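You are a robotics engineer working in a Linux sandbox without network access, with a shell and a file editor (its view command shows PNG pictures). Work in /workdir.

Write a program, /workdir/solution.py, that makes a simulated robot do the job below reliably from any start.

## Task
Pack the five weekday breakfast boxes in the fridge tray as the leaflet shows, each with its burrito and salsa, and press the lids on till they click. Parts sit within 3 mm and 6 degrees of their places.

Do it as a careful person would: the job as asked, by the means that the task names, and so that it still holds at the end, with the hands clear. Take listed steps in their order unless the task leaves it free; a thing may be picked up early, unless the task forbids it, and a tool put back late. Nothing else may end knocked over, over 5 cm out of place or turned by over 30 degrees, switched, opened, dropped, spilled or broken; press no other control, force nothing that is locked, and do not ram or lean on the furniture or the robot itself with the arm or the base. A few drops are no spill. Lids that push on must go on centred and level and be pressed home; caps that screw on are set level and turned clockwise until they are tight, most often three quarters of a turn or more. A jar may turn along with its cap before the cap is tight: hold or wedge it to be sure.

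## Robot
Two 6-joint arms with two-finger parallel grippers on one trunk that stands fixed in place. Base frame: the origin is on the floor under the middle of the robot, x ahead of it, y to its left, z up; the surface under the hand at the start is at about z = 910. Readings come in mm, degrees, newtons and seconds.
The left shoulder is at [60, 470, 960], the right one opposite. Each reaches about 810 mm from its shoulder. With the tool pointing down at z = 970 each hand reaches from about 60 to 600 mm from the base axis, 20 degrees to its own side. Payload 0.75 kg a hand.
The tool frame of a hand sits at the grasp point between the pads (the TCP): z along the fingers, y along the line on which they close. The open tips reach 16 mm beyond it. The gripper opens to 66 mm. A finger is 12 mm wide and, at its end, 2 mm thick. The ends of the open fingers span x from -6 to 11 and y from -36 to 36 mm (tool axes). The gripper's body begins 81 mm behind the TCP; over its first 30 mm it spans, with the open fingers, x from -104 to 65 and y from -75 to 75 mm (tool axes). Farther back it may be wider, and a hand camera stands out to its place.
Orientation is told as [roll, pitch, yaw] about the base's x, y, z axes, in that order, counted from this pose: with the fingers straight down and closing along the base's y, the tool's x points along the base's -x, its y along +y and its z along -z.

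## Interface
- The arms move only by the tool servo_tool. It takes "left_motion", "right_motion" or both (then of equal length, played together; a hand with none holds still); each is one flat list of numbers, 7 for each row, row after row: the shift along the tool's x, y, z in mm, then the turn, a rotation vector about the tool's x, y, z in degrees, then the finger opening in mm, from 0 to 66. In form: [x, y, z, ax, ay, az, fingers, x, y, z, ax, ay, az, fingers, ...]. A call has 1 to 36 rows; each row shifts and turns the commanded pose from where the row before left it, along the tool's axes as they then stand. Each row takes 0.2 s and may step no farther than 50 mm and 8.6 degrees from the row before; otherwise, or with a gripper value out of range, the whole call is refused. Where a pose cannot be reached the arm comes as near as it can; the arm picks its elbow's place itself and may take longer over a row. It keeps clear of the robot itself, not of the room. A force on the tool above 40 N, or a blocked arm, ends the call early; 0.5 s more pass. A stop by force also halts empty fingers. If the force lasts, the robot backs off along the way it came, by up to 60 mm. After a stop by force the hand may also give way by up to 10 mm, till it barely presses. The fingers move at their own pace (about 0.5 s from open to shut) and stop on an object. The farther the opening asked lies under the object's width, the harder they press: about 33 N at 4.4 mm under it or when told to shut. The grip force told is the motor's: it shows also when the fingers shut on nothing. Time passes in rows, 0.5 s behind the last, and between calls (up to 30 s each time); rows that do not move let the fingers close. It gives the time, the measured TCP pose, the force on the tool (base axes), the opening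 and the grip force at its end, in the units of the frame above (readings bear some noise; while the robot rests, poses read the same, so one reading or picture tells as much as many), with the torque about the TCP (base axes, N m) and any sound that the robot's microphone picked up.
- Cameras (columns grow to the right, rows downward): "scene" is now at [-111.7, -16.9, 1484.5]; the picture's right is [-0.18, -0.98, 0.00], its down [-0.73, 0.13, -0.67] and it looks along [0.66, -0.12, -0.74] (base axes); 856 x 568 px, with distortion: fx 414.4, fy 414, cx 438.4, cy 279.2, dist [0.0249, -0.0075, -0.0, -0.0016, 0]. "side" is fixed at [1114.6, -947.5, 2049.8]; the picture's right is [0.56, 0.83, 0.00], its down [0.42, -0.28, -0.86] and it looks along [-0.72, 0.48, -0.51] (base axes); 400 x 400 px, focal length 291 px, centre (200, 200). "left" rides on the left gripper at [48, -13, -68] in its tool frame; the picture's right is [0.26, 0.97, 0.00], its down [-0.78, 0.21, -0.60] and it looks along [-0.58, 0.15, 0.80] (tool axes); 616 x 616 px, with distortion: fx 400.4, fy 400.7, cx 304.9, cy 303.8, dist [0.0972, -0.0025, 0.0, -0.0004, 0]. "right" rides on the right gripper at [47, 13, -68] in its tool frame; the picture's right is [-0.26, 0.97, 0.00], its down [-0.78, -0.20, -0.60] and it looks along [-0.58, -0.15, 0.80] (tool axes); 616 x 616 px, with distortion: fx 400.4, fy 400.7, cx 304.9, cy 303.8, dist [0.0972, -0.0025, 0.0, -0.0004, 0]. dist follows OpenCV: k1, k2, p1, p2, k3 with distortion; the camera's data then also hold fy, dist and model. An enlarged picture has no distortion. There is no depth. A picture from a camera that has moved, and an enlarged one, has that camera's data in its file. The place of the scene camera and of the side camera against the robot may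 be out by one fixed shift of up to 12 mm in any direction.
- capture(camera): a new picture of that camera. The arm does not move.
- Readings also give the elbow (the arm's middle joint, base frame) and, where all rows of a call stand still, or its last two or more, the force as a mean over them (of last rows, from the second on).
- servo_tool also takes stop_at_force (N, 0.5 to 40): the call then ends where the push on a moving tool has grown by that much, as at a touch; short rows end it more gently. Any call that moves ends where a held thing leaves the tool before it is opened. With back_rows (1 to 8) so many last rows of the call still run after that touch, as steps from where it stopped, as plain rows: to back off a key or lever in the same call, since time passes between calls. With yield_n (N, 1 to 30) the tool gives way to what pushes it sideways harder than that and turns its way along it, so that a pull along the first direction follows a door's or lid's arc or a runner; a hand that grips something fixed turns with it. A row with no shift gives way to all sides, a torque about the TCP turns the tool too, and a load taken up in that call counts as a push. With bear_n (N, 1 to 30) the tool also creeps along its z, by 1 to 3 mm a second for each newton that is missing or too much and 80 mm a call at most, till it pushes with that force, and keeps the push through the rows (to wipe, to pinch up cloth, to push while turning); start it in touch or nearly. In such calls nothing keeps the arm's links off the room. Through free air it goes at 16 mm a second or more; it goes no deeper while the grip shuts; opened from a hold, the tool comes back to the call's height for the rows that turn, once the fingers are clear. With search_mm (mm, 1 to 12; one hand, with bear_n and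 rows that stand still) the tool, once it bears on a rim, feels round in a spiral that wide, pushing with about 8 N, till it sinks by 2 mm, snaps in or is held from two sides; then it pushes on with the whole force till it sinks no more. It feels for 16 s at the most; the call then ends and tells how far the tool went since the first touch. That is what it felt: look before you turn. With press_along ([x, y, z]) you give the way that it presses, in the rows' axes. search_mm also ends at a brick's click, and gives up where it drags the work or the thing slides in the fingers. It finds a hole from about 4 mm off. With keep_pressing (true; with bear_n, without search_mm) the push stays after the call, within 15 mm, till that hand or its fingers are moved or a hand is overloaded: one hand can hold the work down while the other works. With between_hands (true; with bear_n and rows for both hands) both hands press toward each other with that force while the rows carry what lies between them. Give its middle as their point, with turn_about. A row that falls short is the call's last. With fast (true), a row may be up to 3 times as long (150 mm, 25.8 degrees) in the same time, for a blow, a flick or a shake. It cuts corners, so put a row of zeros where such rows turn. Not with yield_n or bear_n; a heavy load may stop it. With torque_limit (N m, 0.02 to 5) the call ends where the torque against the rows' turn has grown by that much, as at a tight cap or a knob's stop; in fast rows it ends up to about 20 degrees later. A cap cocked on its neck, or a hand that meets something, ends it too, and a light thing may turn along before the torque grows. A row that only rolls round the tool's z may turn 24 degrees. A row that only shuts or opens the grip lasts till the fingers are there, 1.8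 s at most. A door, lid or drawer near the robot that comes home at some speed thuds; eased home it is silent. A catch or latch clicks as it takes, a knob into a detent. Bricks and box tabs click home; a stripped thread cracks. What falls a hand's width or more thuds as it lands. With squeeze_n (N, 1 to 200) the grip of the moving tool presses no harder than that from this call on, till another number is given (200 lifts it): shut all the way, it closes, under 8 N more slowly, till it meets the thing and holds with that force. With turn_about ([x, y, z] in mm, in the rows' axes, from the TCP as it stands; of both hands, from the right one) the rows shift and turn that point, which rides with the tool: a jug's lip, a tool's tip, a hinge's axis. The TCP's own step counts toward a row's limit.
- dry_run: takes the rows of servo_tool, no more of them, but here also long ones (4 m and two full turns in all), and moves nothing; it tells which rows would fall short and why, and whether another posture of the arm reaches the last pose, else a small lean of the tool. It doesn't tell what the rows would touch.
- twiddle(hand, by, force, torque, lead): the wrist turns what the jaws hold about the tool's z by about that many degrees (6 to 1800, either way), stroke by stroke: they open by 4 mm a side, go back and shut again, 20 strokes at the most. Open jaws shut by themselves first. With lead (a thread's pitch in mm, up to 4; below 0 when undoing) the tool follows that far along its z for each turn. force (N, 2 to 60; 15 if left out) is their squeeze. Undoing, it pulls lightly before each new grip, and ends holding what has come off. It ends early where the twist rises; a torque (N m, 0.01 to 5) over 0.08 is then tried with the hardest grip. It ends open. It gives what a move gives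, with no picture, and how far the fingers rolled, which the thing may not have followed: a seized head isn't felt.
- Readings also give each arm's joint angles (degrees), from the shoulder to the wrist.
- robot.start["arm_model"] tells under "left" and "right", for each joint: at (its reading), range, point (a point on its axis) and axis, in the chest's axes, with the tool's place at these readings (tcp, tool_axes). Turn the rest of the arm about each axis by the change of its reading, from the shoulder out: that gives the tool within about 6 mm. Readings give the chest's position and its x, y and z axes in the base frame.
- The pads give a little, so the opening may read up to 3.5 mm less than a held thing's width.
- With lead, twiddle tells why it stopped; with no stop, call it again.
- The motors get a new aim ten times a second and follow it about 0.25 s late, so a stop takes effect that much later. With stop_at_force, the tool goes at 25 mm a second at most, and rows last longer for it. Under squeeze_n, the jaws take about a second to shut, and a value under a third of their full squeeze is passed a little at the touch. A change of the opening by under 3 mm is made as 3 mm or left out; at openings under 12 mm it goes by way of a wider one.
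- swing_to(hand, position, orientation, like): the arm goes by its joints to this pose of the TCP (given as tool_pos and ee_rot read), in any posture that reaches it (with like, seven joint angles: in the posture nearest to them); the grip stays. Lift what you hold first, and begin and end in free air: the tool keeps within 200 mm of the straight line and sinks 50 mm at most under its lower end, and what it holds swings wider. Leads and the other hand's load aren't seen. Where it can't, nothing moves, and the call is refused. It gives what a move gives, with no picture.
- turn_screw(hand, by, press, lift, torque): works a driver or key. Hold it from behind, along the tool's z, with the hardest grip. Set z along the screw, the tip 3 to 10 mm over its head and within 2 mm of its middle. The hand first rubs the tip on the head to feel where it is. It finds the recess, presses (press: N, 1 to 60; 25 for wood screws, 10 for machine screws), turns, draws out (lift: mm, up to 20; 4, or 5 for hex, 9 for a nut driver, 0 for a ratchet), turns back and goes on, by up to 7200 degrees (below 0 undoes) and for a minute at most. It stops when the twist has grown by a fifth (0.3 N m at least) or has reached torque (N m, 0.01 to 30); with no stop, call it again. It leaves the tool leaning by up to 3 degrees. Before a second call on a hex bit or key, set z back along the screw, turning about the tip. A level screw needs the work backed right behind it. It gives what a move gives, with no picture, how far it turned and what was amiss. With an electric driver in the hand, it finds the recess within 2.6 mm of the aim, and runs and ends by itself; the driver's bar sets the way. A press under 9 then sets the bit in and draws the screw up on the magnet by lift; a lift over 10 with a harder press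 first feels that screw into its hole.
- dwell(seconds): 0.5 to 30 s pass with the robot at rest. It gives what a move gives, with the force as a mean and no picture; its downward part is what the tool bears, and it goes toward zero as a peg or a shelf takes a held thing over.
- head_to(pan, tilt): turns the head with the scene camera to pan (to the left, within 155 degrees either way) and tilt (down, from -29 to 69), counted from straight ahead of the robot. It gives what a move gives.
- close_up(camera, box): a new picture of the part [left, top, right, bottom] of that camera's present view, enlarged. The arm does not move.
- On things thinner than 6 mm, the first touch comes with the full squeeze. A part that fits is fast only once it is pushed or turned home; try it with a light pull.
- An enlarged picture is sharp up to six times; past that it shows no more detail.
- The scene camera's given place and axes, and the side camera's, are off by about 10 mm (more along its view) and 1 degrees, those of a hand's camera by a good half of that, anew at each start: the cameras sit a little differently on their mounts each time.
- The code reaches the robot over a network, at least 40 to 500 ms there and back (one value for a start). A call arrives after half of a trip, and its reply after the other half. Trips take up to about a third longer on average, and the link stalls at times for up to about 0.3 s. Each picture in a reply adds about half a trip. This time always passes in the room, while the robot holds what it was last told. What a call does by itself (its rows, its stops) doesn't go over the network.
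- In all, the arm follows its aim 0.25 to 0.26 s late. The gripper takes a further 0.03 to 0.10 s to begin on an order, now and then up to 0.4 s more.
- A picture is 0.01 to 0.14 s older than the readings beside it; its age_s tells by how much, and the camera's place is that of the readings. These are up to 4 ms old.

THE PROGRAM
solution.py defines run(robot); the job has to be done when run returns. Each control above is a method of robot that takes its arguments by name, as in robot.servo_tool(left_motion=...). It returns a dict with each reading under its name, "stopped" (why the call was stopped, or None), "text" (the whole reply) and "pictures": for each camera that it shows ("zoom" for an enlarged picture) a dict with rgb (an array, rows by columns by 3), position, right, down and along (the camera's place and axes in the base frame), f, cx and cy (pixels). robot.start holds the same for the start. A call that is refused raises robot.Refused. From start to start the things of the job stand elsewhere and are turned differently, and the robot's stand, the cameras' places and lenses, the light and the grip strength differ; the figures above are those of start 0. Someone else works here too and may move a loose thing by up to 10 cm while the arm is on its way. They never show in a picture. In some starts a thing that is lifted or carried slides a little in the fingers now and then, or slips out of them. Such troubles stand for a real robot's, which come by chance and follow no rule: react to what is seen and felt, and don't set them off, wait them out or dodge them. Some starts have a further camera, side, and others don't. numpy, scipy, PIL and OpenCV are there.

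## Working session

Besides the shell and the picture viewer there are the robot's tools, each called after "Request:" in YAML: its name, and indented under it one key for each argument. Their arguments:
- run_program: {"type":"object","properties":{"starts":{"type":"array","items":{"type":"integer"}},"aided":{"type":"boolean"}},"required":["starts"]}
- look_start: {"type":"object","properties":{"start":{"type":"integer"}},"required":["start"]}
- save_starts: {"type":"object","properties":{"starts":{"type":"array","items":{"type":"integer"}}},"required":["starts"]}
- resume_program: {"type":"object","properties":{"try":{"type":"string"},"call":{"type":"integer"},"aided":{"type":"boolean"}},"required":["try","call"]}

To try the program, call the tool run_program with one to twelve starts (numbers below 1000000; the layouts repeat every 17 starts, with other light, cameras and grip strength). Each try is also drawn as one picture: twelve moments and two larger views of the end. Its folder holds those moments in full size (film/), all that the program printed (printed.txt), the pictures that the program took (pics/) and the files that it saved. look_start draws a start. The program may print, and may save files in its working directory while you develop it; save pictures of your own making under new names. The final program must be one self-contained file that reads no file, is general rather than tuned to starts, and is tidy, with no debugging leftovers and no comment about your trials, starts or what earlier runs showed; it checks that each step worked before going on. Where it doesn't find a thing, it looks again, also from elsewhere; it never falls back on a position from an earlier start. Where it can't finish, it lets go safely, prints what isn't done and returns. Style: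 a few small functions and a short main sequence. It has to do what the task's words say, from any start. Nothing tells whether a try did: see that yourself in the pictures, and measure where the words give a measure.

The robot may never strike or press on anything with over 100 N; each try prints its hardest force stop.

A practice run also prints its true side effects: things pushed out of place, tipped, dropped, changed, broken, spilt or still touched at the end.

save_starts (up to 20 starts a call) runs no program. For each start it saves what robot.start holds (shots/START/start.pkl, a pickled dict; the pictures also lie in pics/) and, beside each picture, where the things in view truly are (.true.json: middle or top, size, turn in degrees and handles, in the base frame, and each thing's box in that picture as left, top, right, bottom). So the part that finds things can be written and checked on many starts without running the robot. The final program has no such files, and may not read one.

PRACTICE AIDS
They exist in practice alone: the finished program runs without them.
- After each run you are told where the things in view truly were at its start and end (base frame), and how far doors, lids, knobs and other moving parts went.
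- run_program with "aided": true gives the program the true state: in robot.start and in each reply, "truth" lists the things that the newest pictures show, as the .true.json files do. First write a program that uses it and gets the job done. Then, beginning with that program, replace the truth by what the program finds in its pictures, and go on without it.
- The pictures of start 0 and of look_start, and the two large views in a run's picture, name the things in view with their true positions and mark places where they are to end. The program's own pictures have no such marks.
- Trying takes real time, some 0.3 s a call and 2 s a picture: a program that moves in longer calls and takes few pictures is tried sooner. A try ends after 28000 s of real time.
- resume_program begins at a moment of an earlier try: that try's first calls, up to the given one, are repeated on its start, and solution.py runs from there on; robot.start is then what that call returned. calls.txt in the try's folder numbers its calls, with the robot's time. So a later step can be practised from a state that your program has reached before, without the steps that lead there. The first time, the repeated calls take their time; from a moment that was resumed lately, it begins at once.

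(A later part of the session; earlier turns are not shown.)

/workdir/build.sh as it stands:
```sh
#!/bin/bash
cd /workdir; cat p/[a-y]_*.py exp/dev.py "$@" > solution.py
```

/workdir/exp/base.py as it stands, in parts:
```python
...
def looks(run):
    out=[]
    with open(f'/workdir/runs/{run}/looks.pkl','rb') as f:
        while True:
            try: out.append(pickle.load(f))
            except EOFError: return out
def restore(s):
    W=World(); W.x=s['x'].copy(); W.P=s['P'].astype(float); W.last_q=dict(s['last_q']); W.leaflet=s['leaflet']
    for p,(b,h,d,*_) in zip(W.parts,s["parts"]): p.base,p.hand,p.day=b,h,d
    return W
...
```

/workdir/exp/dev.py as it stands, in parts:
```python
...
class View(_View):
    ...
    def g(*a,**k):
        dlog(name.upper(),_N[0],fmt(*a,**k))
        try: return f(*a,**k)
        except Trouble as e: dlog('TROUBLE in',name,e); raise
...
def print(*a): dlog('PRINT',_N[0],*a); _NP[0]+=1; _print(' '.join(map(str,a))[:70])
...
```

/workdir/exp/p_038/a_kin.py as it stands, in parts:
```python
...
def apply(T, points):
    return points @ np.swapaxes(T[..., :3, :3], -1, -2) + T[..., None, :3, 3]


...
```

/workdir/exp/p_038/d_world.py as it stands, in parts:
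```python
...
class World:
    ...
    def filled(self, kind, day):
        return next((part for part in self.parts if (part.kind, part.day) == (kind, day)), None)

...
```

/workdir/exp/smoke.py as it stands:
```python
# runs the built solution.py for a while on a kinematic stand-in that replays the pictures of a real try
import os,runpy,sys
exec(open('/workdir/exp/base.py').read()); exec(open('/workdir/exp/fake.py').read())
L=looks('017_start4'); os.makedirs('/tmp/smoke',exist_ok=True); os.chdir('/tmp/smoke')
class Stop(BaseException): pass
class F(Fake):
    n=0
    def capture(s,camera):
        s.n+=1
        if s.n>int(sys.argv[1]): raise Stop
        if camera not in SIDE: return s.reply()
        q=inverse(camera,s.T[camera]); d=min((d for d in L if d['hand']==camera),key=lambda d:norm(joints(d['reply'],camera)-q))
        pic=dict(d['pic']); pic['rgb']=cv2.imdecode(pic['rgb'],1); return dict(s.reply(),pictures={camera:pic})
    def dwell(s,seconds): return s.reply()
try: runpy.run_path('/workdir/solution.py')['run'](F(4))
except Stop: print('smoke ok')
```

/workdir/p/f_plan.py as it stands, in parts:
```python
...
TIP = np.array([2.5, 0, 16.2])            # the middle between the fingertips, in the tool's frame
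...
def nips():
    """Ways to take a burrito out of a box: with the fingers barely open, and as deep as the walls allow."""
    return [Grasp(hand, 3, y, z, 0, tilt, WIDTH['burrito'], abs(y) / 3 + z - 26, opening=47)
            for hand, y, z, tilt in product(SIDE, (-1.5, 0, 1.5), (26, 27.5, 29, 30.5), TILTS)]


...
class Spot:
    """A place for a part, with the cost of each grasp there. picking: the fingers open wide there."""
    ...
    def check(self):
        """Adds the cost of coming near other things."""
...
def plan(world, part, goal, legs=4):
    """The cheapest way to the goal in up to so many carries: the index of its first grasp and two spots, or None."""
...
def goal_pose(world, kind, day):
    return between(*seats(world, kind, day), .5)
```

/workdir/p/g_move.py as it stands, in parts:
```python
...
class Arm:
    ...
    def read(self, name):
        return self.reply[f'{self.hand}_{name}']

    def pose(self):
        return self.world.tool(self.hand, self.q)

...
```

```bash
cd /workdir; cat p/b_model.py | head -60; grep -n "def wedges" -A8 exp/p_038/f_plan.py; diff exp/p_038/f_plan.py p/f_plan.py
```

```text
# ---------------------------------------------------------------- the parts and their edges

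# Weights of red, green and blue that make a part stand out from its surroundings.
HUES = {'red': (1, -.5, -.5), 'orange': (1, -.1, -.9), 'yellow': (.55, .45, -1), 'green': (-.7, 1.4, -.7),
        'blue': (-.8, -.2, 1), 'clear': (-4, 0, 4), 'milky': (0, 1.3, 1.7), 'bright': (1, 1, 1),
        'dark': (-.3, -.3, -.3)}
# Half length, half width and height.
SIZE = {'tray': (103.5, 215, 15), 'box': (83, 29, 32), 'burrito': (51, 20.6, 42.3), 'cup': (21.3, 21.3, 40),
        'lid': (86.5, 32.5, 28)}
# Outlines: a core's half length and width, and how far the wall stands out from it at each height.
OUTLINE = {'box': ((77, 23), [(3.1, 0), (5.95, 31)]),
           'cup': ((0, 0), [(21.2, 35), (21.3, 39.8)]),
           'lid': ((77, 23), [(8.5, 0), (9.55, 9), (5.45, 26.9)])}
PITCH, LABELS, DIVIDER, BAND = 86.0, (-99.5, -78.4), -31.0, 16.7
ROUND = 2.73      # the exponent of a burrito's section, a well-rounded square


def line(start, end, inward, hue, count):
    """Edge samples: rows of point, direction, the side where the hue is stronger, and the hue."""
    start, end = np.array(start, float), np.array(end, float)
    points = start + (np.arange(count)[:, None] + .5) / count * (end - start)
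    return np.hstack([points, np.tile([*(end - start), *inward, *HUES[hue]], (count, 1))])


def finger_edges(opening):
    edges = []
    for s in (1, -1):
        a, b, c, d, e = [(x, s * (opening / 2 + y), z) for x, y, z in [
            (7.4, -.17, 16.2), (-2.3, -.17, 16.2), (7.4, 2.3, 16.2), (13.8, 15.5, -15), (-22.5, 5.5, -40)]]
        edges += [line(a, b, (0, s, 0), 'dark', 6), line(c, d, (-1, 0, 0), 'dark', 16),
                  line(b, e, (0, s, 0), 'dark', 20)]
    return np.vstack(edges)


def tray_edges(eye):
    edges = [line((101.9, -212, 15), (101.9, 212, 15), (-1, 0, 0), 'dark', 40)]
    edges += [line((-100, s * 214.8, 15), (100, s * 214.8, 15), (0, -s, 0), 'dark', 20)
              for s in (1, -1) if s * eye[1] < 214]
    for day, hue in enumerate(LEAFLET['box']):
        y = (2 - day) * PITCH
        edges.append(line((93.6, y - 28, 15), (93.6, y + 28, 15), (1, 0, 0), 'bright', 8))
        for s, x in zip((1, -1), LABELS):
            edges += [line((x, y - 27, 15.5), (x, y + 27, 15.5), (s, 0, 0), hue, 12),
                      line((-97, y + s * 29.07, 15.5), (-81, y + s * 29.07, 15.5), (0, -s, 0), hue, 6),
                      line((-71, y + s * 31, 15), (89, y + s * 31, 15), (0, s, 0), 'bright', 16)]
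    return np.vstack(edges)


def outline_edges(kind, hue, eye):
    """The silhouette of a box, cup or lid, as seen from the point eye of its own frame."""
    (length, width), profile = OUTLINE[kind]
    if length:
        sides = [(x, s * width, 0, s) for s in (1, -1) for x in np.linspace(-length, length, 32)]
        ends = [(s * length, y, s, 0) for s in (1, -1) for y in np.linspace(-width, width, 16)]
        core, out = np.hsplit(np.array(sides + ends), 2)
    else:
        out = turn(2, np.arange(0, 360, 7.5))[:, :2, 0]
        core = 0 * out
    offset, height = np.array(profile).T
    spread = (((core - eye[:2]) * out).sum(1)[:, None] + offset) / np.maximum(eye[2] - height, 1)
107:def wedges():
108-    """Ways to take a burrito out of a box: the fingers wedge in beside it and push it to the middle."""
109-    options = [Grasp(hand, 3, y, 25.5, 0, tilt, WIDTH['burrito'], abs(y) / 5)
110-               for hand, y, tilt in product(SIDE, np.arange(-4.5, 5, 1.5), TILTS)]
111-    for grasp in options:
112-        grasp.opening = 44
113-    return options
114-
115-
15c15
<                                           (-110, -117)) for y in (-24, 0, 24)]
---
>                                           (-110, -117)) for y in range(-24, 25, 12)]
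28,29c28,29
< def distance(kind, points):
<     """How far points in a part's frame lie outside the part."""
---
> def distance(kind, points, solid=False):
>     """How far points in a part's frame lie outside the part; for the solid ones a box counts as full."""
31a32,33
>     if kind == 'burrito':
>         return np.maximum(abs(x) - length, (abs(y) ** ROUND + (z - 21.7).clip(0) ** ROUND) ** (1 / ROUND) - width)
32a35
>     block = np.maximum(side + 3.5 * (kind == 'lid') * (z > 10), z - height)
34c37
<         return np.maximum(side + 3.5 * (kind == 'lid') * (z > 10), z - height)
---
>         return block
37c40
<     return np.minimum(np.minimum(wall, divider), np.maximum(side, z - 3))
---
>     return np.where(solid, block, np.min([wall, divider, np.maximum(side, z - 3)], 0))
60c63
< def clearance(world, points, skip=()):
---
> def clearance(world, points, skip=(), solid=False):
62c65
<     least = room_distance(world, points)
---
>     least, solid = room_distance(world, points), np.broadcast_to(solid, points.shape[:-1])
67c70
<             least[near] = np.minimum(least[near], distance(part.kind, apply(inv(T), points[near])))
---
>             least[near] = np.minimum(least[near], distance(part.kind, apply(inv(T), points[near]), solid[near]))
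80c83
<     def __init__(self, hand, x, y, lowest, yaw, tilt, width, cost, spin=0, way=None):
---
>     def __init__(self, hand, x, y, lowest, yaw, tilt, width, cost, spin=0, way=None, opening=None):
87c90
<         self.opening = min(width + (18 if width < 10 else 14), OPEN)
---
>         self.opening = min(width + (18 if width < 10 else 14), OPEN) if opening is None else opening
96c99,100
<     spots = {'box': [(x, 0, 18, yaw, WIDTH[kind], (x / 60) ** 2) for x in range(-60, 61, 15) for yaw in (0, 180)] + pinches,
---
>     across = [(x, 0, 18, yaw, WIDTH[kind], (x / 60) ** 2) for x in range(-60, 61, 15) for yaw in (0, 180)]
>     spots = {'box': across + pinches,
107,113c111,121
< def wedges():
<     """Ways to take a burrito out of a box: the fingers wedge in beside it and push it to the middle."""
<     options = [Grasp(hand, 3, y, 25.5, 0, tilt, WIDTH['burrito'], abs(y) / 5)
<                for hand, y, tilt in product(SIDE, np.arange(-4.5, 5, 1.5), TILTS)]
<     for grasp in options:
<         grasp.opening = 44
<     return options
---
> def nips():
>     """Ways to take a burrito out of a box: with the fingers barely open, and as deep as the walls allow."""
>     return [Grasp(hand, 3, y, z, 0, tilt, WIDTH['burrito'], abs(y) / 3 + z - 26, opening=47)
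>             for hand, y, z, tilt in product(SIDE, (-1.5, 0, 1.5), (26, 27.5, 29, 30.5), TILTS)]
> 
> 
> @cache
> def shoves():
>     """Ways to push a burrito aside, with the shut fingertips on its shoulder."""
>     return [Grasp(hand, x, y, z, yaw, tilt, 0, abs(x) / 5 + (z - 36), way=(0, -24, 0), opening=0)
>             for hand, x, (y, z), yaw, tilt in product(SIDE, (-15, 0, 15), ((20.6, 36), (19, 38)), (0, 180), TILTS)]
132c140,141
<         options += [Grasp(hand, 62 * s, -8, 14, skew - 90, -tilt, OPEN - 3, 8 + abs(skew) / 10, 28 * s, (-50 * s, -42, 0))
---
>         options += [Grasp(hand, 62 * s, -8, 14, skew - 90, -tilt, OPEN - 3, 8 + abs(skew) / 10,
>                           spin=28 * s, way=(-50 * s, -42, 0))
143c152
<                for x, y, yaw in walls for hand, z, tilt, skew in product(SIDE, (23, 26), (45, 52, 58, 63), (0, -12, 12))]
---
>                for (x, y, yaw), hand, z, tilt, skew in product(walls, SIDE, (23, 26), (45, 52, 58, 63), (0, -12, 12))]
153a163
>     roll = (HIGHEST[5] - abs(q[..., 5])) * np.sin(np.radians(q[..., 4]))      # how far the tool can still be turned
155c165
<     return np.where(able, cost, np.inf)
---
>     return np.where(able, cost + 8 * np.exp(-abs(roll) / 2), np.inf)
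164c174,175
<         self.tools = self.variants[:, None] @ np.array([grasp.T if picking else inv(grasp.sag) @ grasp.T for grasp in options])
---
>         on_part = np.array([grasp.T if picking else inv(grasp.sag) @ grasp.T for grasp in options])
>         self.tools = self.variants[:, None] @ on_part
181c192
<             slack = (clearance(self.world, points, [self.part]) - margin).min(1)
---
>             slack = (clearance(self.world, points, [self.part], margin > 3.7) - margin).min(1)
227c238
<     options = wedges() if part.kind == 'burrito' and boxed else grasps(part.kind)
---
>     options = nips() if part.kind == 'burrito' and boxed else grasps(part.kind)
```

```bash
cd /workdir; cat > /tmp/t3.py <<'EOF'
exec(open('/workdir/exp/base.py').read())
import os
def desc(g):
    t=np.degrees(np.arctan2(np.hypot(*g.T[:2,2]),-g.T[2,2]))*np.sign(g.T[2,0]+1e-9); tip=apply(g.T,TIP[None])[0]
    return f"{g.hand[0].upper()}{t:.0f} y{tip[1]:.1f} z{tip[2]:.1f}"
for run in sys.argv[1:]:
  L=looks(run)
  for stage in ('burrito','cup'):
    for d in L:
        W=restore(d['world'])
        if all(W.filled(stage,k) for k in range(5)): break
    else: continue
    print(run,stage,d['n'])
    for day in range(5):
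        p=W.filled('burrito',day); G=goal_pose(W,'burrito',day); keep=p.base,W.x[p.index].copy()
        for dx,dy in ((3,0),(0,2.5),(0,-4),(2,5.5)):
            p.base=G@pose([dx,dy,0]); W.x[p.index]=0; leg=plan(W,p,G)
            a=np.isfinite(Spot(W,p,W.pose(p),nips(),True).check().costs).sum(); b=np.isfinite(Spot(W,p,G,nips(),False).check().costs).sum()
            print(day,dx,dy,a,b,leg and (desc((leg[1].options*2)[leg[0]]),leg[2].T is G),end=' | ')
        p.base,W.x[p.index]=keep; print()
EOF
ls runs | grep -E "^03[48]" | tr '\n' ' '; python3 /tmp/t3.py 038_start130 038_start123
```

```text
034_start69 034_start70 034_start71 034_start72 034_start74 034_start76 034_start77 034_start79 034_start80 034_start81 034_start82 034_start83 038_start119 038_start120 038_start121 038_start122 038_start123 038_start125 038_start127 038_start129 038_start130 038_start132 038_start134 038_start135 038_start130 burrito 605
0 3 0 82 84 ('L35 y0.0 z28.8', True) | 0 0 2.5 75 84 ('L41 y0.0 z29.2', True) | 0 0 -4 79 84 ('L41 y-1.5 z29.2', True) | 0 2 5.5 75 84 ('L41 y0.0 z29.2', True) | 
1 3 0 26 41 ('L55 y0.0 z30.0', True) | 1 0 2.5 32 41 ('L55 y0.0 z31.5', True) | 1 0 -4 35 41 ('L55 y-1.5 z30.0', True) | 1 2 5.5 33 41 ('L55 y1.5 z30.0', True) | 
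2 3 0 56 76 ('R41 y0.0 z29.2', True) | 2 0 2.5 61 76 ('R46 y0.0 z29.5', True) | 2 0 -4 80 76 ('R46 y-1.5 z29.5', True) | 2 2 5.5 60 76 ('R46 y0.0 z29.5', True) | 
3 3 0 88 108 ('R41 y0.0 z29.2', True) | 3 0 2.5 104 108 ('R28 y1.5 z28.3', True) | 3 0 -4 108 108 ('R35 y0.0 z28.8', True) | 3 2 5.5 106 108 ('R35 y1.5 z28.8', True) | 
4 3 0 112 123 ('R35 y0.0 z28.8', True) | 4 0 2.5 120 123 ('R28 y0.0 z28.3', True) | 4 0 -4 120 123 ('R28 y0.0 z28.3', True) | 4 2 5.5 117 123 ('R35 y0.0 z28.8', True) | 
038_start130 cup 772
0 3 0 80 84 ('L41 y0.0 z29.2', True) | 0 0 2.5 83 84 ('L41 y0.0 z29.2', True) | 0 0 -4 80 84 ('L41 y-1.5 z29.2', True) | 0 2 5.5 84 84 ('L41 y0.0 z29.2', True) | 
1 3 0 26 40 ('L55 y0.0 z30.0', True) | 1 0 2.5 32 40 ('L55 y1.5 z30.0', True) | 1 0 -4 33 40 ('L55 y-1.5 z30.0', True) | 1 2 5.5 33 40 ('L55 y1.5 z30.0', True) | 
2 3 0 55 78 ('R46 y-1.5 z29.5', True) | 2 0 2.5 61 78 ('R46 y0.0 z29.5', True) | 2 0 -4 79 78 ('R46 y-1.5 z29.5', True) | 2 2 5.5 60 78 ('R46 y0.0 z29.5', True) | 
3 3 0 84 108 ('R46 y0.0 z29.5', True) | 3 0 2.5 102 108 ('R28 y1.5 z28.3', True) | 3 0 -4 108 108 ('R35 y0.0 z28.8', True) | 3 2 5.5 106 108 ('R35 y1.5 z28.8', True) | 
4 3 0 137 144 ('R35 y0.0 z28.8', True) | 4 0 2.5 140 144 ('R28 y0.0 z28.3', True) | 4 0 -4 141 144 ('R28 y0.0 z28.3', True) | 4 2 5.5 142 144 ('R35 y0.0 z28.8', True) | 
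038_start123 burrito 490
0 3 0 81 84 ('L41 y0.0 z29.2', True) | 0 0 2.5 82 84 ('L41 y0.0 z29.2', True) | 0 0 -4 81 84 ('L41 y-1.5 z29.2', True) | 0 2 5.5 82 84 ('L41 y0.0 z29.2', True) | 
1 3 0 22 36 ('L55 y1.5 z33.0', True) | 1 0 2.5 32 36 ('L55 y1.5 z31.5', True) | 1 0 -4 36 36 ('L55 y0.0 z30.0', True) | 1 2 5.5 32 36 ('L55 y1.5 z30.0', True) | 
2 3 0 79 84 ('R46 y0.0 z29.5', True) | 2 0 2.5 73 84 ('R46 y0.0 z29.5', True) | 2 0 -4 74 84 ('R46 y-1.5 z29.5', True) | 2 2 5.5 52 84 ('R46 y1.5 z29.5', True) | 
3 3 0 105 109 ('R28 y0.0 z28.3', True) | 3 0 2.5 91 109 ('R35 y0.0 z28.8', True) | 3 0 -4 107 109 ('R35 y-1.5 z28.8', True) | 3 2 5.5 102 109 ('R41 y1.5 z29.2', True) | 
4 3 0 120 123 ('R28 y0.0 z28.3', True) | 4 0 2.5 109 123 ('R28 y0.0 z28.3', True) | 4 0 -4 114 123 ('R35 y-1.5 z28.8', True) | 4 2 5.5 108 123 ('R28 y0.0 z28.3', True) | 
```

```bash
cd /workdir; cat p/[a-y]_*.py > solution.py; python3 exp/smoke.py 30 2>&1 | tail -3; cp solution.py exp/solution_041_final.py; ./build.sh exp/force_nip.py && python3 exp/smoke.py 30 2>&1 | tail -5; cat exp/dev.py
```

```text
smoke ok
smoke ok


import pickle as _pk, time as _tm
_LOG=open('log.txt','w'); _N=[0]; _T0=_tm.time()
def dlog(*a): _LOG.write(' '.join(map(str,a))+'\n'); _LOG.flush()
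np.set_printoptions(precision=1,suppress=True,linewidth=200)
def snapshot(w): return dict(x=w.x.copy(),P=w.P.astype(np.float32),parts=[(p.base,p.hand,p.day,p.tries) for p in w.parts],last_q=dict(w.last_q),leaflet=w.leaflet)
_last={}; _TR=[None]
def tdiff(r):
    out=[]
    for t in r.get('truth') or []:
        c=np.array(t['centre']); k=t['name'].split()[-1][:3]
        near=[(norm(c-v),kk) for kk,v in _last.items() if kk[0]==k]
        dist,key=min(near) if near else (1e9,None)
        if dist>20: _last[(k,len(_last))]=c
        elif dist>0:
            if c[2]<943 and abs(c[2]-_last[key][2])<2: out.append(f'{k}{c.astype(int).tolist()}{(c-_last[key]).astype(int).tolist()}')
            _last[key]=c
    if out: dlog('   ~',_N[0],*out)
_call=Arm.call
def _dcall(self,name,**a):
    r=_call(self,name,**a); _N[0]+=1
    tdiff(r); _TR[0]=r.get('truth')
    if name=='dwell': dlog('   dwell',_N[0])
    extra=[l for l in r['text'].split('\n') if l and not l.startswith(('t:','left','right','chest','head'))]
    extra=[l for l in extra if not l.startswith('stops so far')]+[l for l in r['text'].split('\n') if 'out of reach' in l]
    if r.get('stopped') or (extra and name!='capture'): dlog('   !',_N[0],name,r.get('stopped'),extra)
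    return r
Arm.call=_dcall
_look=Arm.look
def _dlook(self,*a,**k):
    t=_tm.process_time(); p=self.load(); before=p and self.world.pose(p); known=self.world.known(); f=_look(self,*a,**k); now=self.world.known()
    dlog('  look',_N[0],self.hand[0],'t=%.0f'%self.reply['t'],' '.join('%s%s:%.2f/%d'%(p.hue[0],p.kind[:3],x.match,x.seen) for p,x in f.items()),
         *['+'+str(q)+tr(q,self.world) for q in now if q not in known],*['LOST '+str(q) for q in known if q not in now]); return f
Arm.look=_dlook
_View=View
class View(_View):
    def __init__(self,lens,reply,hand):
        _View.__init__(self,lens,reply,hand); p=self.lens
        pic=dict(p); pic['rgb']=cv2.imencode('.png',p['rgb'])[1]
        with open('looks.pkl','ab') as f: _pk.dump(dict(n=_N[0],hand=hand,pic=pic,reply=reply,truth=_TR[0],world=snapshot(_W[0])),f)
_W=[None]; _winit=World.__init__
def _dinit(self): _winit(self); _W[0]=self
World.__init__=_dinit
def perr(arm,T):
    A=arm.pose(); return np.r_[apply(A,TIP[None])[0]-apply(T,TIP[None])[0],untwist(inv(T)@A)[3:]]
_settle=Arm.settle
def _dsettle(self,T,*a,**k):
    n=_N[0]; r=_settle(self,T,*a,**k); dlog('   settle',_N[0],'%.1f'%r,'n',_N[0]-n,'d=%.0f'%norm(self.world.wrist(self.hand,T))); return r
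Arm.settle=_dsettle
_stroke=Arm.stroke
def _dstroke(self,T,h=0,*a,**k):
    n=_N[0]; r=_stroke(self,T,h,*a,**k)
    if h<20: dlog('   stroke',_N[0],h,'%.1f'%r,'n',_N[0]-n,self.misses(self.levelled(T),T)[:2].ravel(),'F',self.read('ft_force'))
    return r
Arm.stroke=_dstroke
_fingers=Arm.fingers
def _dfingers(self,o,**k):
    n=self.reply['t']; r=_fingers(self,o,**k); dlog('   fingers',_N[0],o,'->',self.read('opening'),self.read('grip_force'),'%.1fs'%(self.reply['t']-n)); return r
Arm.fingers=_dfingers
def desc(g):
    t=np.degrees(np.arctan2(np.hypot(*g.T[:2,2]),-g.T[2,2]))*np.sign(g.T[2,0]+1e-9); tip=apply(g.T,TIP[None])[0]
    return f"{g.hand[0].upper()}{'p' if g.width<10 else ''}{tip[0]:.0f}/{t:.0f}"
def show(w):
    for p in w.parts: dlog(' ',p,'?' if p.base is None else '%.1f %.1f %.1f %.1f'%(*w.pose(p)[:3,3],heading(w.pose(p))),p.hand or '',p.day)
def tr(part,w):
    return '?' if part.base is None else '(%.0f,%.0f,%.0f,%.0f)'%(*w.pose(part)[:3,3],heading(w.pose(part)))
def _wrap(name,fmt):
    f=globals()[name]
    def g(*a,**k):
        dlog(name.upper(),_N[0],fmt(*a,**k))
        try: return f(*a,**k)
        except Trouble as e: dlog('TROUBLE in',name,e); raise
    globals()[name]=g
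_wrap('pick',lambda arm,part,g,*T:f'{part} {tr(part,arm.world)} {desc(g)}')
_wrap('drag',lambda arms,lid:tr(lid,_W[0])); _wrap('press',lambda arms,lid:tr(lid,_W[0])); _wrap('recover',lambda arms:''); _wrap('survey',lambda arms,w:len(w))
_wrap('inspect',lambda arm,T,h=0:T[:2,3])
_place=place
def place(arm,part,grasp,target,tool):
    dlog('PLACE',_N[0],part,target()[:3,3],round(heading(target())))
    try: _place(arm,part,grasp,target,tool)
    except Trouble as e: dlog('TROUBLE in place',e); raise
    dlog('   result',untwist(inv(target())@alike(part.kind,arm.world.pose(part),target())))
_snaps={}
_advance=advance
def advance(arms):
    _snaps[_N[0]]=dict(world=snapshot(_W[0]),arms={h:dict(sent=a.sent,opening=a.opening,trim=a.trim.copy(),origin=a.origin) for h,a in arms.items()})
    with open('snaps.pkl','ab') as f: _pk.dump((_N[0],_snaps.pop(_N[0])),f)
    dlog('ADVANCE',_N[0])
    if _NP[0]>MAXTROUBLE or max(a.reply['t'] for a in arms.values())>MAXT: _print('DEV CAP'); return False
    return _advance(arms)
_NP=[0]; MAXTROUBLE=14; MAXT=3600
_send=Arm.send
def _dsend(self,c,**k):
    return _send(self,c,**k)
Arm.send=_dsend
_send2=Arm.send
def _dsend2(self,c,**k):
    q0=self.q.copy()
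    try: return _send2(self,c,**k)
    finally:
        with open('moves.pkl','ab') as f: _pk.dump(dict(n=_N[0],hand=self.hand,q0=q0,c=c,q=self.q.copy(),F=self.read('ft_force'),trim=self.trim.copy()),f)
Arm.send=_dsend2
_bear=Arm.bear
def _dbear(self,f):
    a=self.pose(); _bear(self,f); dlog('   bear',_N[0],f,'tip',apply(self.pose(),TIP[None])[0],'by',apply(self.pose(),TIP[None])[0]-apply(a,TIP[None])[0],self.read('ft_force'))
Arm.bear=_dbear
_touch=touch
def touch(arms,lid,options):
    r=_touch(arms,lid,options); dlog('   touch',desc(r[1]),r[1].way,apply(r[2],TIP[None])[0]); return r
_accept=accept
def accept(world,part,day,*a):
    r=_accept(world,part,day,*a)
    dlog('   ACCEPT' if part.day==day else '   REJECT',part,day,*([untwist(inv(T)@alike(part.kind,world.pose(part),T))[[0,1,2,5]] for T in seats(world,part.kind,day)] if part.base is not None else [])); return r
_wrap('seek',lambda arms,p:f'{p} {None if p.last is None else p.last[:2,3]}')
_check=check_load
def check_load(arm,part,grasp):
    b=arm.world.pose(part); _F.clear()
    try: _check(arm,part,grasp)
    finally: dlog('   load',_N[0],_F.get(part),'held',untwist(inv(b)@arm.world.pose(part)),'op',arm.read('opening'))
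_F={}; _track=track
def track(world,view,part,leeway=None):
    f=_track(world,view,part,leeway); _F[part]=f and '%.2f/%d'%(f.match,f.seen); return f
_wrap('review',lambda arm,T,day:day); _wrap('shut',lambda arms,lid,g,T:f'{lid.day} clicks {_W[0].clicks}')
_print=print
def print(*a): dlog('PRINT',_N[0],*a); _NP[0]+=1; _print(' '.join(map(str,a))[:70])
def finale(robot):
    show(_W[0]); T=[]
    for c in ('scene','side','left','right'):
        try: T+=robot.capture(camera=c).get('truth') or []
        except robot.Refused: pass
    _pk.dump(dict(world=snapshot(_W[0]),truth=T,start=robot.start.get('truth'),t=robot.dwell(seconds=.5)['t']),open('end.pkl','wb'))
_run=run
def run(robot):
    guarded(_run,robot)
def guarded(f,robot):
    import traceback
    for g in (f,finale):
        try: g(robot)
        except Exception as e: dlog('CRASH',traceback.format_exc()); _print('CRASH',repr(e)[:100])
```

Request:
run_program:
  starts: [140,141,142,143,144,145]
  aided: true

```text
start 140: the program ran to its end; ended at 1466 s after 629 calls; force stops 0; side effects: none; picture: runs/041_start140/film.png
truly, at the start (base frame, mm): fridge tray middle [546.0, -74.0, 918.0], turned -90.0 degrees; breakfast box middle [423.0, 277.0, 926.0], turned 176.0 degrees; red-taped burrito middle [352.0, 153.0, 931.0], turned -88.0 degrees; salsa cup middle [321.0, -211.0, 930.0], turned -91.0 degrees; breakfast box middle [641.0, 297.0, 926.0], turned 176.0 degrees; green-taped burrito middle [339.0, -153.0, 931.0], turned -90.0 degrees; salsa cup middle [402.0, -214.0, 930.0], turned -90.0 degrees; breakfast box middle [783.0, 203.0, 926.0], turned 82.0 degrees; red-taped burrito middle [349.0, -6.0, 931.0], turned -87.0 degrees; salsa cup middle [401.0, -279.0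, 930.0], turned -157.0 degrees; breakfast box middle [329.0, 309.0, 926.0], turned 174.0 degrees; green-taped burrito middle [349.0, 64.0, 931.0], turned -98.0 degrees; salsa cup middle [323.0, -319.0, 930.0], turned -121.0 degrees; breakfast box middle [524.0, 285.0, 926.0], turned -5.0 degrees; red-taped burrito middle [372.0, -75.0, 931.0], turned -90.0 degrees; salsa cup middle [403.0, -354.0, 930.0], turned -78.0 degrees
truly, at the end (base frame, mm): fridge tray middle [546.0, -74.0, 918.0], turned -90.0 degrees; breakfast box middle [555.0, 99.0, 932.0], turned -90.0 degrees; red-taped burrito middle [580.0, 99.0, 941.0], turned -90.0 degrees; salsa cup middle [321.0, -211.0, 930.0], turned -91.0 degrees; breakfast box middle [556.0, 12.0, 932.0], turned -90.0 degrees; green-taped burrito middle [582.0, -160.0, 941.0], turned -90.0 degrees; salsa cup middle [402.0, -214.0, 930.0], turned -90.0 degrees; breakfast box middle [556.0, -74.0, 932.0], turned -90.0 degrees; red-taped burrito middle [581.0, -248.0, 941.0], turned -90.0 degrees; salsa cup middle [401.0, -279.0, 930.0], turned -157.0 degrees; breakfast box middle [557.0, -160.0, 932.0], turned -90.0 degrees; green-taped burrito middle [581.0, 13.0, 941.0], turned -90.0 degrees; salsa cup middle [323.0, -319.0, 930.0], turned -121.0 degrees; breakfast box middle [555.0, -246.0, 932.0], turned -90.0 degrees; red-taped burrito middle [582.0, -74.0, 941.0], turned -89.0 degrees; salsa cup middle [403.0, -354.0, 930.0], turned -78.0 degrees
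Trying again: the green box has moved
Trying again: the fingers did not get down at the green burrito
BURRITOS DONE

start 141: the program ran to its end; ended at 1872 s after 968 calls; force stops 0; side effects: none; picture: runs/041_start141/film.png
truly, at the start (base frame, mm): fridge tray middle [544.0, -58.0, 918.0], turned -90.0 degrees; breakfast box middle [437.0, 292.0, 926.0], turned -180.0 degrees; red-taped burrito middle [364.0, 160.0, 931.0], turned -92.0 degrees; salsa cup middle [303.0, -263.0, 930.0], turned -173.0 degrees; breakfast box middle [606.0, 291.0, 926.0], turned 179.0 degrees; green-taped burrito middle [338.0, -146.0, 931.0], turned -93.0 degrees; salsa cup middle [402.0, -214.0, 930.0], turned -90.0 degrees; breakfast box middle [773.0, 273.0, 926.0], turned 134.0 degrees; red-taped burrito middle [367.0, 6.0, 931.0], turned -87.0 degrees; salsa cup middle [381.0, -281.0, 930.0], turned -83.0 degrees; breakfast box middle [346.0, 304.0, 926.0], turned -171.0 degrees; green-taped burrito middle [360.0, 91.0, 931.0], turned -93.0 degrees; salsa cup middle [331.0, -359.0, 930.0], turned -146.0 degrees; breakfast box middle [513.0, 313.0, 926.0], turned -179.0 degrees; red-taped burrito middle [352.0, -68.0, 931.0], turned -72.0 degrees; salsa cup middle [451.0, -342.0, 930.0], turned -127.0 degrees
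truly, at the end (base frame, mm): fridge tray middle [545.0, -58.0, 918.0], turned -90.0 degrees; breakfast box middle [552.0, 112.0, 932.0], turned -90.0 degrees; red-taped burrito middle [579.0, 116.0, 941.0], turned -91.0 degrees; salsa cup middle [303.0, -263.0, 930.0], turned -173.0 degrees; breakfast box middle [556.0, 11.0, 939.0], turned -83.0 degrees; green-taped burrito middle [582.0, 20.0, 946.0], turned -83.0 degrees; salsa cup middle [402.0, -214.0, 930.0], turned -90.0 degrees; breakfast box middle [554.0, -58.0, 932.0], turned -89.0 degrees; red-taped burrito middle [580.0, -55.0, 941.0], turned -89.0 degrees; salsa cup middle [381.0, -281.0, 930.0], turned -83.0 degrees; breakfast box middle [553.0, -143.0, 932.0], turned -90.0 degrees; green-taped burrito middle [355.0, -77.0, 931.0], turned -120.0 degrees; salsa cup middle [331.0, -359.0, 930.0], turned -146.0 degrees; breakfast box middle [555.0, -228.0, 932.0], turned -90.0 degrees; red-taped burrito middle [580.0, -228.0, 941.0], turned -90.0 degrees; salsa cup middle [451.0, -342.0, 930.0], turned -127.0 degrees
Trying again: the fingers did not get down at the green burrito
Trying again: the left arm does not reach far enough
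Trying again: the fingers did not get down at the green burrito
Trying again: the fingers did not get down at the green burrito
Trying again: the green burrito does not go down
Trying again: the fingers did not get down at the green burrito
Trying again: stopped in row 5 (left hand): the held thing left the to
Trying again: the green burrito does not go down
Trying again: the green burrito does not go down
Trying again: the fingers did not get down at the green burrito
Trying again: the fingers did not get down at the green burrito
Trying again: the fingers did not get down at the green burrito
Trying again: stopped in row 5 (left hand): the held thing left the to
DEV CAP
Not done: TUE burrito, WED burrito, THU burrito, MON cup, TUE cup, WED

start 142: the program ran to its end; ended at 1141 s after 520 calls; force stops 0; side effects: none; picture: runs/041_start142/film.png
truly, at the start (base frame, mm): fridge tray middle [546.0, -88.0, 918.0], turned -91.0 degrees; breakfast box middle [429.0, 313.0, 926.0], turned -179.0 degrees; red-taped burrito middle [337.0, 153.0, 931.0], turned -92.0 degrees; salsa cup middle [314.0, -215.0, 930.0], turned 179.0 degrees; breakfast box middle [725.0, 406.0, 926.0], turned 7.0 degrees; green-taped burrito middle [368.0, -144.0, 931.0], turned -89.0 degrees; salsa cup middle [376.0, -212.0, 930.0], turned -87.0 degrees; breakfast box middle [757.0, 251.0, 926.0], turned 79.0 degrees; red-taped burrito middle [342.0, 12.0, 931.0], turned -100.0 degrees; salsa cup middle [367.0, -277.0, 930.0], turned -90.0 degrees; breakfast box middle [345.0, 308.0, 926.0], turned -176.0 degrees; green-taped burrito middle [358.0, 92.0, 931.0], turned -90.0 degrees; salsa cup middle [322.0, -351.0, 930.0], turned -94.0 degrees; breakfast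 box middle [571.0, 293.0, 926.0], turned 149.0 degrees; red-taped burrito middle [366.0, -81.0, 931.0], turned -86.0 degrees; salsa cup middle [443.0, -348.0, 930.0], turned -93.0 degrees
truly, at the end (base frame, mm): fridge tray middle [546.0, -88.0, 918.0], turned -91.0 degrees; breakfast box middle [556.0, 82.0, 932.0], turned -91.0 degrees; red-taped burrito middle [581.0, 85.0, 941.0], turned -91.0 degrees; salsa cup middle [314.0, -215.0, 930.0], turned 179.0 degrees; breakfast box middle [555.0, -3.0, 932.0], turned -91.0 degrees; green-taped burrito middle [581.0, -175.0, 941.0], turned -91.0 degrees; salsa cup middle [376.0, -212.0, 930.0], turned -87.0 degrees; breakfast box middle [554.0, -89.0, 932.0], turned -91.0 degrees; red-taped burrito middle [578.0, -261.0, 941.0], turned -90.0 degrees; salsa cup middle [367.0, -277.0, 930.0], turned -90.0 degrees; breakfast box middle [555.0, -173.0, 932.0], turned -90.0 degrees; green-taped burrito middle [580.0, -4.0, 941.0], turned -90.0 degrees; salsa cup middle [322.0, -351.0, 930.0], turned -94.0 degrees; breakfast box middle [555.0, -260.0, 932.0], turned -90.0 degrees; red-taped burrito middle [581.0, -89.0, 941.0], turned -90.0 degrees; salsa cup middle [443.0, -348.0, 930.0], turned -93.0 degrees
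BURRITOS DONE

start 143: the program ran to its end; ended at 1247 s after 552 calls; force stops 0; side effects: none; picture: runs/041_start143/film.png
truly, at the start (base frame, mm): fridge tray middle [550.0, -88.0, 918.0], turned -91.0 degrees; breakfast box middle [420.0, 339.0, 926.0], turned 178.0 degrees; red-taped burrito middle [360.0, 148.0, 931.0], turned -98.0 degrees; salsa cup middle [311.0, -267.0, 930.0], turned 107.0 degrees; breakfast box middle [628.0, 337.0, 926.0], turned -176.0 degrees; green-taped burrito middle [353.0, -141.0, 931.0], turned -81.0 degrees; salsa cup middle [402.0, -214.0, 930.0], turned -90.0 degrees; breakfast box middle [773.0, 282.0, 926.0], turned -129.0 degrees; red-taped burrito middle [372.0, 12.0, 931.0], turned -86.0 degrees; salsa cup middle [387.0, -277.0, 930.0], turned -65.0 degrees; breakfast box middle [329.0, 329.0, 926.0], turned 178.0 degrees; green-taped burrito middle [362.0, 78.0, 931.0], turned -89.0 degrees; salsa cup middle [332.0, -355.0, 930.0], turned -99.0 degrees; breakfast box middle [520.0, 240.0, 926.0], turned 16.0 degrees; red-taped burrito middle [358.0, -58.0, 931.0], turned -92.0 degrees; salsa cup middle [420.0, -352.0, 930.0], turned -178.0 degrees
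truly, at the end (base frame, mm): fridge tray middle [550.0, -88.0, 918.0], turned -91.0 degrees; breakfast box middle [560.0, 83.0, 932.0], turned -90.0 degrees; red-taped burrito middle [582.0, -261.0, 941.0], turned -91.0 degrees; salsa cup middle [311.0, -267.0, 930.0], turned 107.0 degrees; breakfast box middle [561.0, -3.0, 932.0], turned -90.0 degrees; green-taped burrito middle [586.0, -173.0, 941.0], turned -90.0 degrees; salsa cup middle [402.0, -214.0, 930.0], turned -90.0 degrees; breakfast box middle [558.0, -90.0, 932.0], turned -91.0 degrees; red-taped burrito middle [586.0, 83.0, 941.0], turned -90.0 degrees; salsa cup middle [387.0, -277.0, 930.0], turned -65.0 degrees; breakfast box middle [560.0, -172.0, 932.0], turned -91.0 degrees; green-taped burrito middle [586.0, -3.0, 941.0], turned -89.0 degrees; salsa cup middle [332.0, -355.0, 930.0], turned -99.0 degrees; breakfast box middle [556.0, -261.0, 932.0], turned -90.0 degrees; red-taped burrito middle [583.0, -89.0, 941.0], turned -90.0 degrees; salsa cup middle [420.0, -352.0, 930.0], turned -178.0 degrees
Trying again: the red burrito does not get over its place
BURRITOS DONE

start 144: the program ran to its end; ended at 1194 s after 525 calls; force stops 0; side effects: none; picture: runs/041_start144/film.png
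truly, at the start (base frame, mm): fridge tray middle [551.0, 37.0, 918.0], turned -90.0 degrees; breakfast box middle [435.0, 405.0, 926.0], turned -178.0 degrees; red-taped burrito middle [374.0, 252.0, 931.0], turned -85.0 degrees; salsa cup middle [303.0, -113.0, 930.0], turned 179.0 degrees; breakfast box middle [622.0, 407.0, 926.0], turned 6.0 degrees; green-taped burrito middle [378.0, -32.0, 931.0], turned -94.0 degrees; salsa cup middle [385.0, -101.0, 930.0], turned -95.0 degrees; breakfast box middle [790.0, 382.0, 926.0], turned 29.0 degrees; red-taped burrito middle [356.0, 99.0, 931.0], turned -95.0 degrees; salsa cup middle [399.0, -172.0, 930.0], turned -106.0 degrees; breakfast box middle [345.0, 404.0, 926.0], turned 178.0 degrees; green-taped burrito middle [358.0, 174.0, 931.0], turned -75.0 degrees; salsa cup middle [313.0, -206.0, 930.0], turned -99.0 degrees; breakfast box middle [536.0, 424.0, 926.0], turned 179.0 degrees; red-taped burrito middle [362.0, 32.0, 931.0], turned -88.0 degrees; salsa cup middle [442.0, -243.0, 930.0], turned -65.0 degrees
truly, at the end (base frame, mm): fridge tray middle [551.0, 37.0, 918.0], turned -90.0 degrees; breakfast box middle [560.0, 207.0, 932.0], turned -90.0 degrees; red-taped burrito middle [586.0, 207.0, 941.0], turned -90.0 degrees; salsa cup middle [303.0, -113.0, 930.0], turned 179.0 degrees; breakfast box middle [560.0, 123.0, 932.0], turned -89.0 degrees; green-taped burrito middle [585.0, -48.0, 941.0], turned -90.0 degrees; salsa cup middle [385.0, -101.0, 930.0], turned -95.0 degrees; breakfast box middle [559.0, 36.0, 932.0], turned -89.0 degrees; red-taped burrito middle [585.0, 36.0, 941.0], turned -89.0 degrees; salsa cup middle [399.0, -172.0, 930.0], turned -106.0 degrees; breakfast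 box middle [559.0, -50.0, 932.0], turned -90.0 degrees; green-taped burrito middle [585.0, 121.0, 941.0], turned -89.0 degrees; salsa cup middle [313.0, -206.0, 930.0], turned -99.0 degrees; breakfast box middle [561.0, -137.0, 932.0], turned -90.0 degrees; red-taped burrito middle [586.0, -137.0, 941.0], turned -89.0 degrees; salsa cup middle [442.0, -243.0, 930.0], turned -65.0 degrees
Trying again: the green box does not get over its place
BURRITOS DONE

start 145: the program ran to its end; ended at 1632 s after 830 calls; force stops 0; side effects: none; picture: runs/041_start145/film.png
truly, at the start (base frame, mm): fridge tray middle [558.0, -86.0, 918.0], turned -90.0 degrees; breakfast box middle [438.0, 277.0, 926.0], turned -178.0 degrees; red-taped burrito middle [352.0, 141.0, 931.0], turned -94.0 degrees; salsa cup middle [291.0, -217.0, 930.0], turned -54.0 degrees; breakfast box middle [599.0, 282.0, 926.0], turned -177.0 degrees; green-taped burrito middle [340.0, -136.0, 931.0], turned -95.0 degrees; salsa cup middle [365.0, -202.0, 930.0], turned -90.0 degrees; breakfast box middle [728.0, 295.0, 926.0], turned 140.0 degrees; red-taped burrito middle [365.0, -2.0, 931.0], turned -85.0 degrees; salsa cup middle [313.0, -285.0, 930.0], turned -92.0 degrees; breakfast box middle [336.0, 303.0, 926.0], turned 175.0 degrees; green-taped burrito middle [376.0, 75.0, 931.0], turned -88.0 degrees; salsa cup middle [306.0, -348.0, 930.0], turned 166.0 degrees; breakfast box middle [518.0, 292.0, 926.0], turned -178.0 degrees; red-taped burrito middle [375.0, -66.0, 931.0], turned -92.0 degrees; salsa cup middle [397.0, -351.0, 930.0], turned 173.0 degrees
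truly, at the end (base frame, mm): fridge tray middle [558.0, -86.0, 918.0], turned -90.0 degrees; breakfast box middle [566.0, 85.0, 932.0], turned -90.0 degrees; red-taped burrito middle [592.0, 86.0, 941.0], turned -89.0 degrees; salsa cup middle [291.0, -217.0, 930.0], turned -54.0 degrees; breakfast box middle [568.0, 2.0, 932.0], turned -90.0 degrees; green-taped burrito middle [340.0, -136.0, 931.0], turned -95.0 degrees; salsa cup middle [365.0, -202.0, 930.0], turned -90.0 degrees; breakfast box middle [570.0, -65.0, 939.0], turned -97.0 degrees; red-taped burrito middle [365.0, -3.0, 931.0], turned -83.0 degrees; salsa cup middle [313.0, -285.0, 930.0], turned -92.0 degrees; breakfast box middle [568.0, -172.0, 932.0], turned -90.0 degrees; green-taped burrito middle [382.0, 45.0, 931.0], turned -78.0 degrees; salsa cup middle [306.0, -348.0, 930.0], turned 166.0 degrees; breakfast box middle [567.0, -257.0, 932.0], turned -90.0 degrees; red-taped burrito middle [596.0, -73.0, 946.0], turned -97.0 degrees; salsa cup middle [397.0, -351.0, 930.0], turned 173.0 degrees
Trying again: the red burrito does not get over its place
Trying again: the fingers did not get down at the red burrito
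Trying again: the fingers did not get down at the red burrito
Trying again: the fingers did not get down at the red burrito
Trying again: the fingers did not get down at the red burrito
Trying again: the fingers did not get down at the red burrito
Trying again: the fingers did not get down at the red burrito
Trying again: the fingers did not get down at the red burrito
Trying again: the fingers did not get down at the red burrito
Trying again: the fingers did not get down at the red burrito
Trying again: the fingers did not get down at the red burrito
Trying again: the fingers did not get down at the red burrito
Trying again: the fingers did not get down at the red burrito
DEV CAP
Not done: TUE burrito, WED burrito, THU burrito, FRI burrito, MON cup,
```

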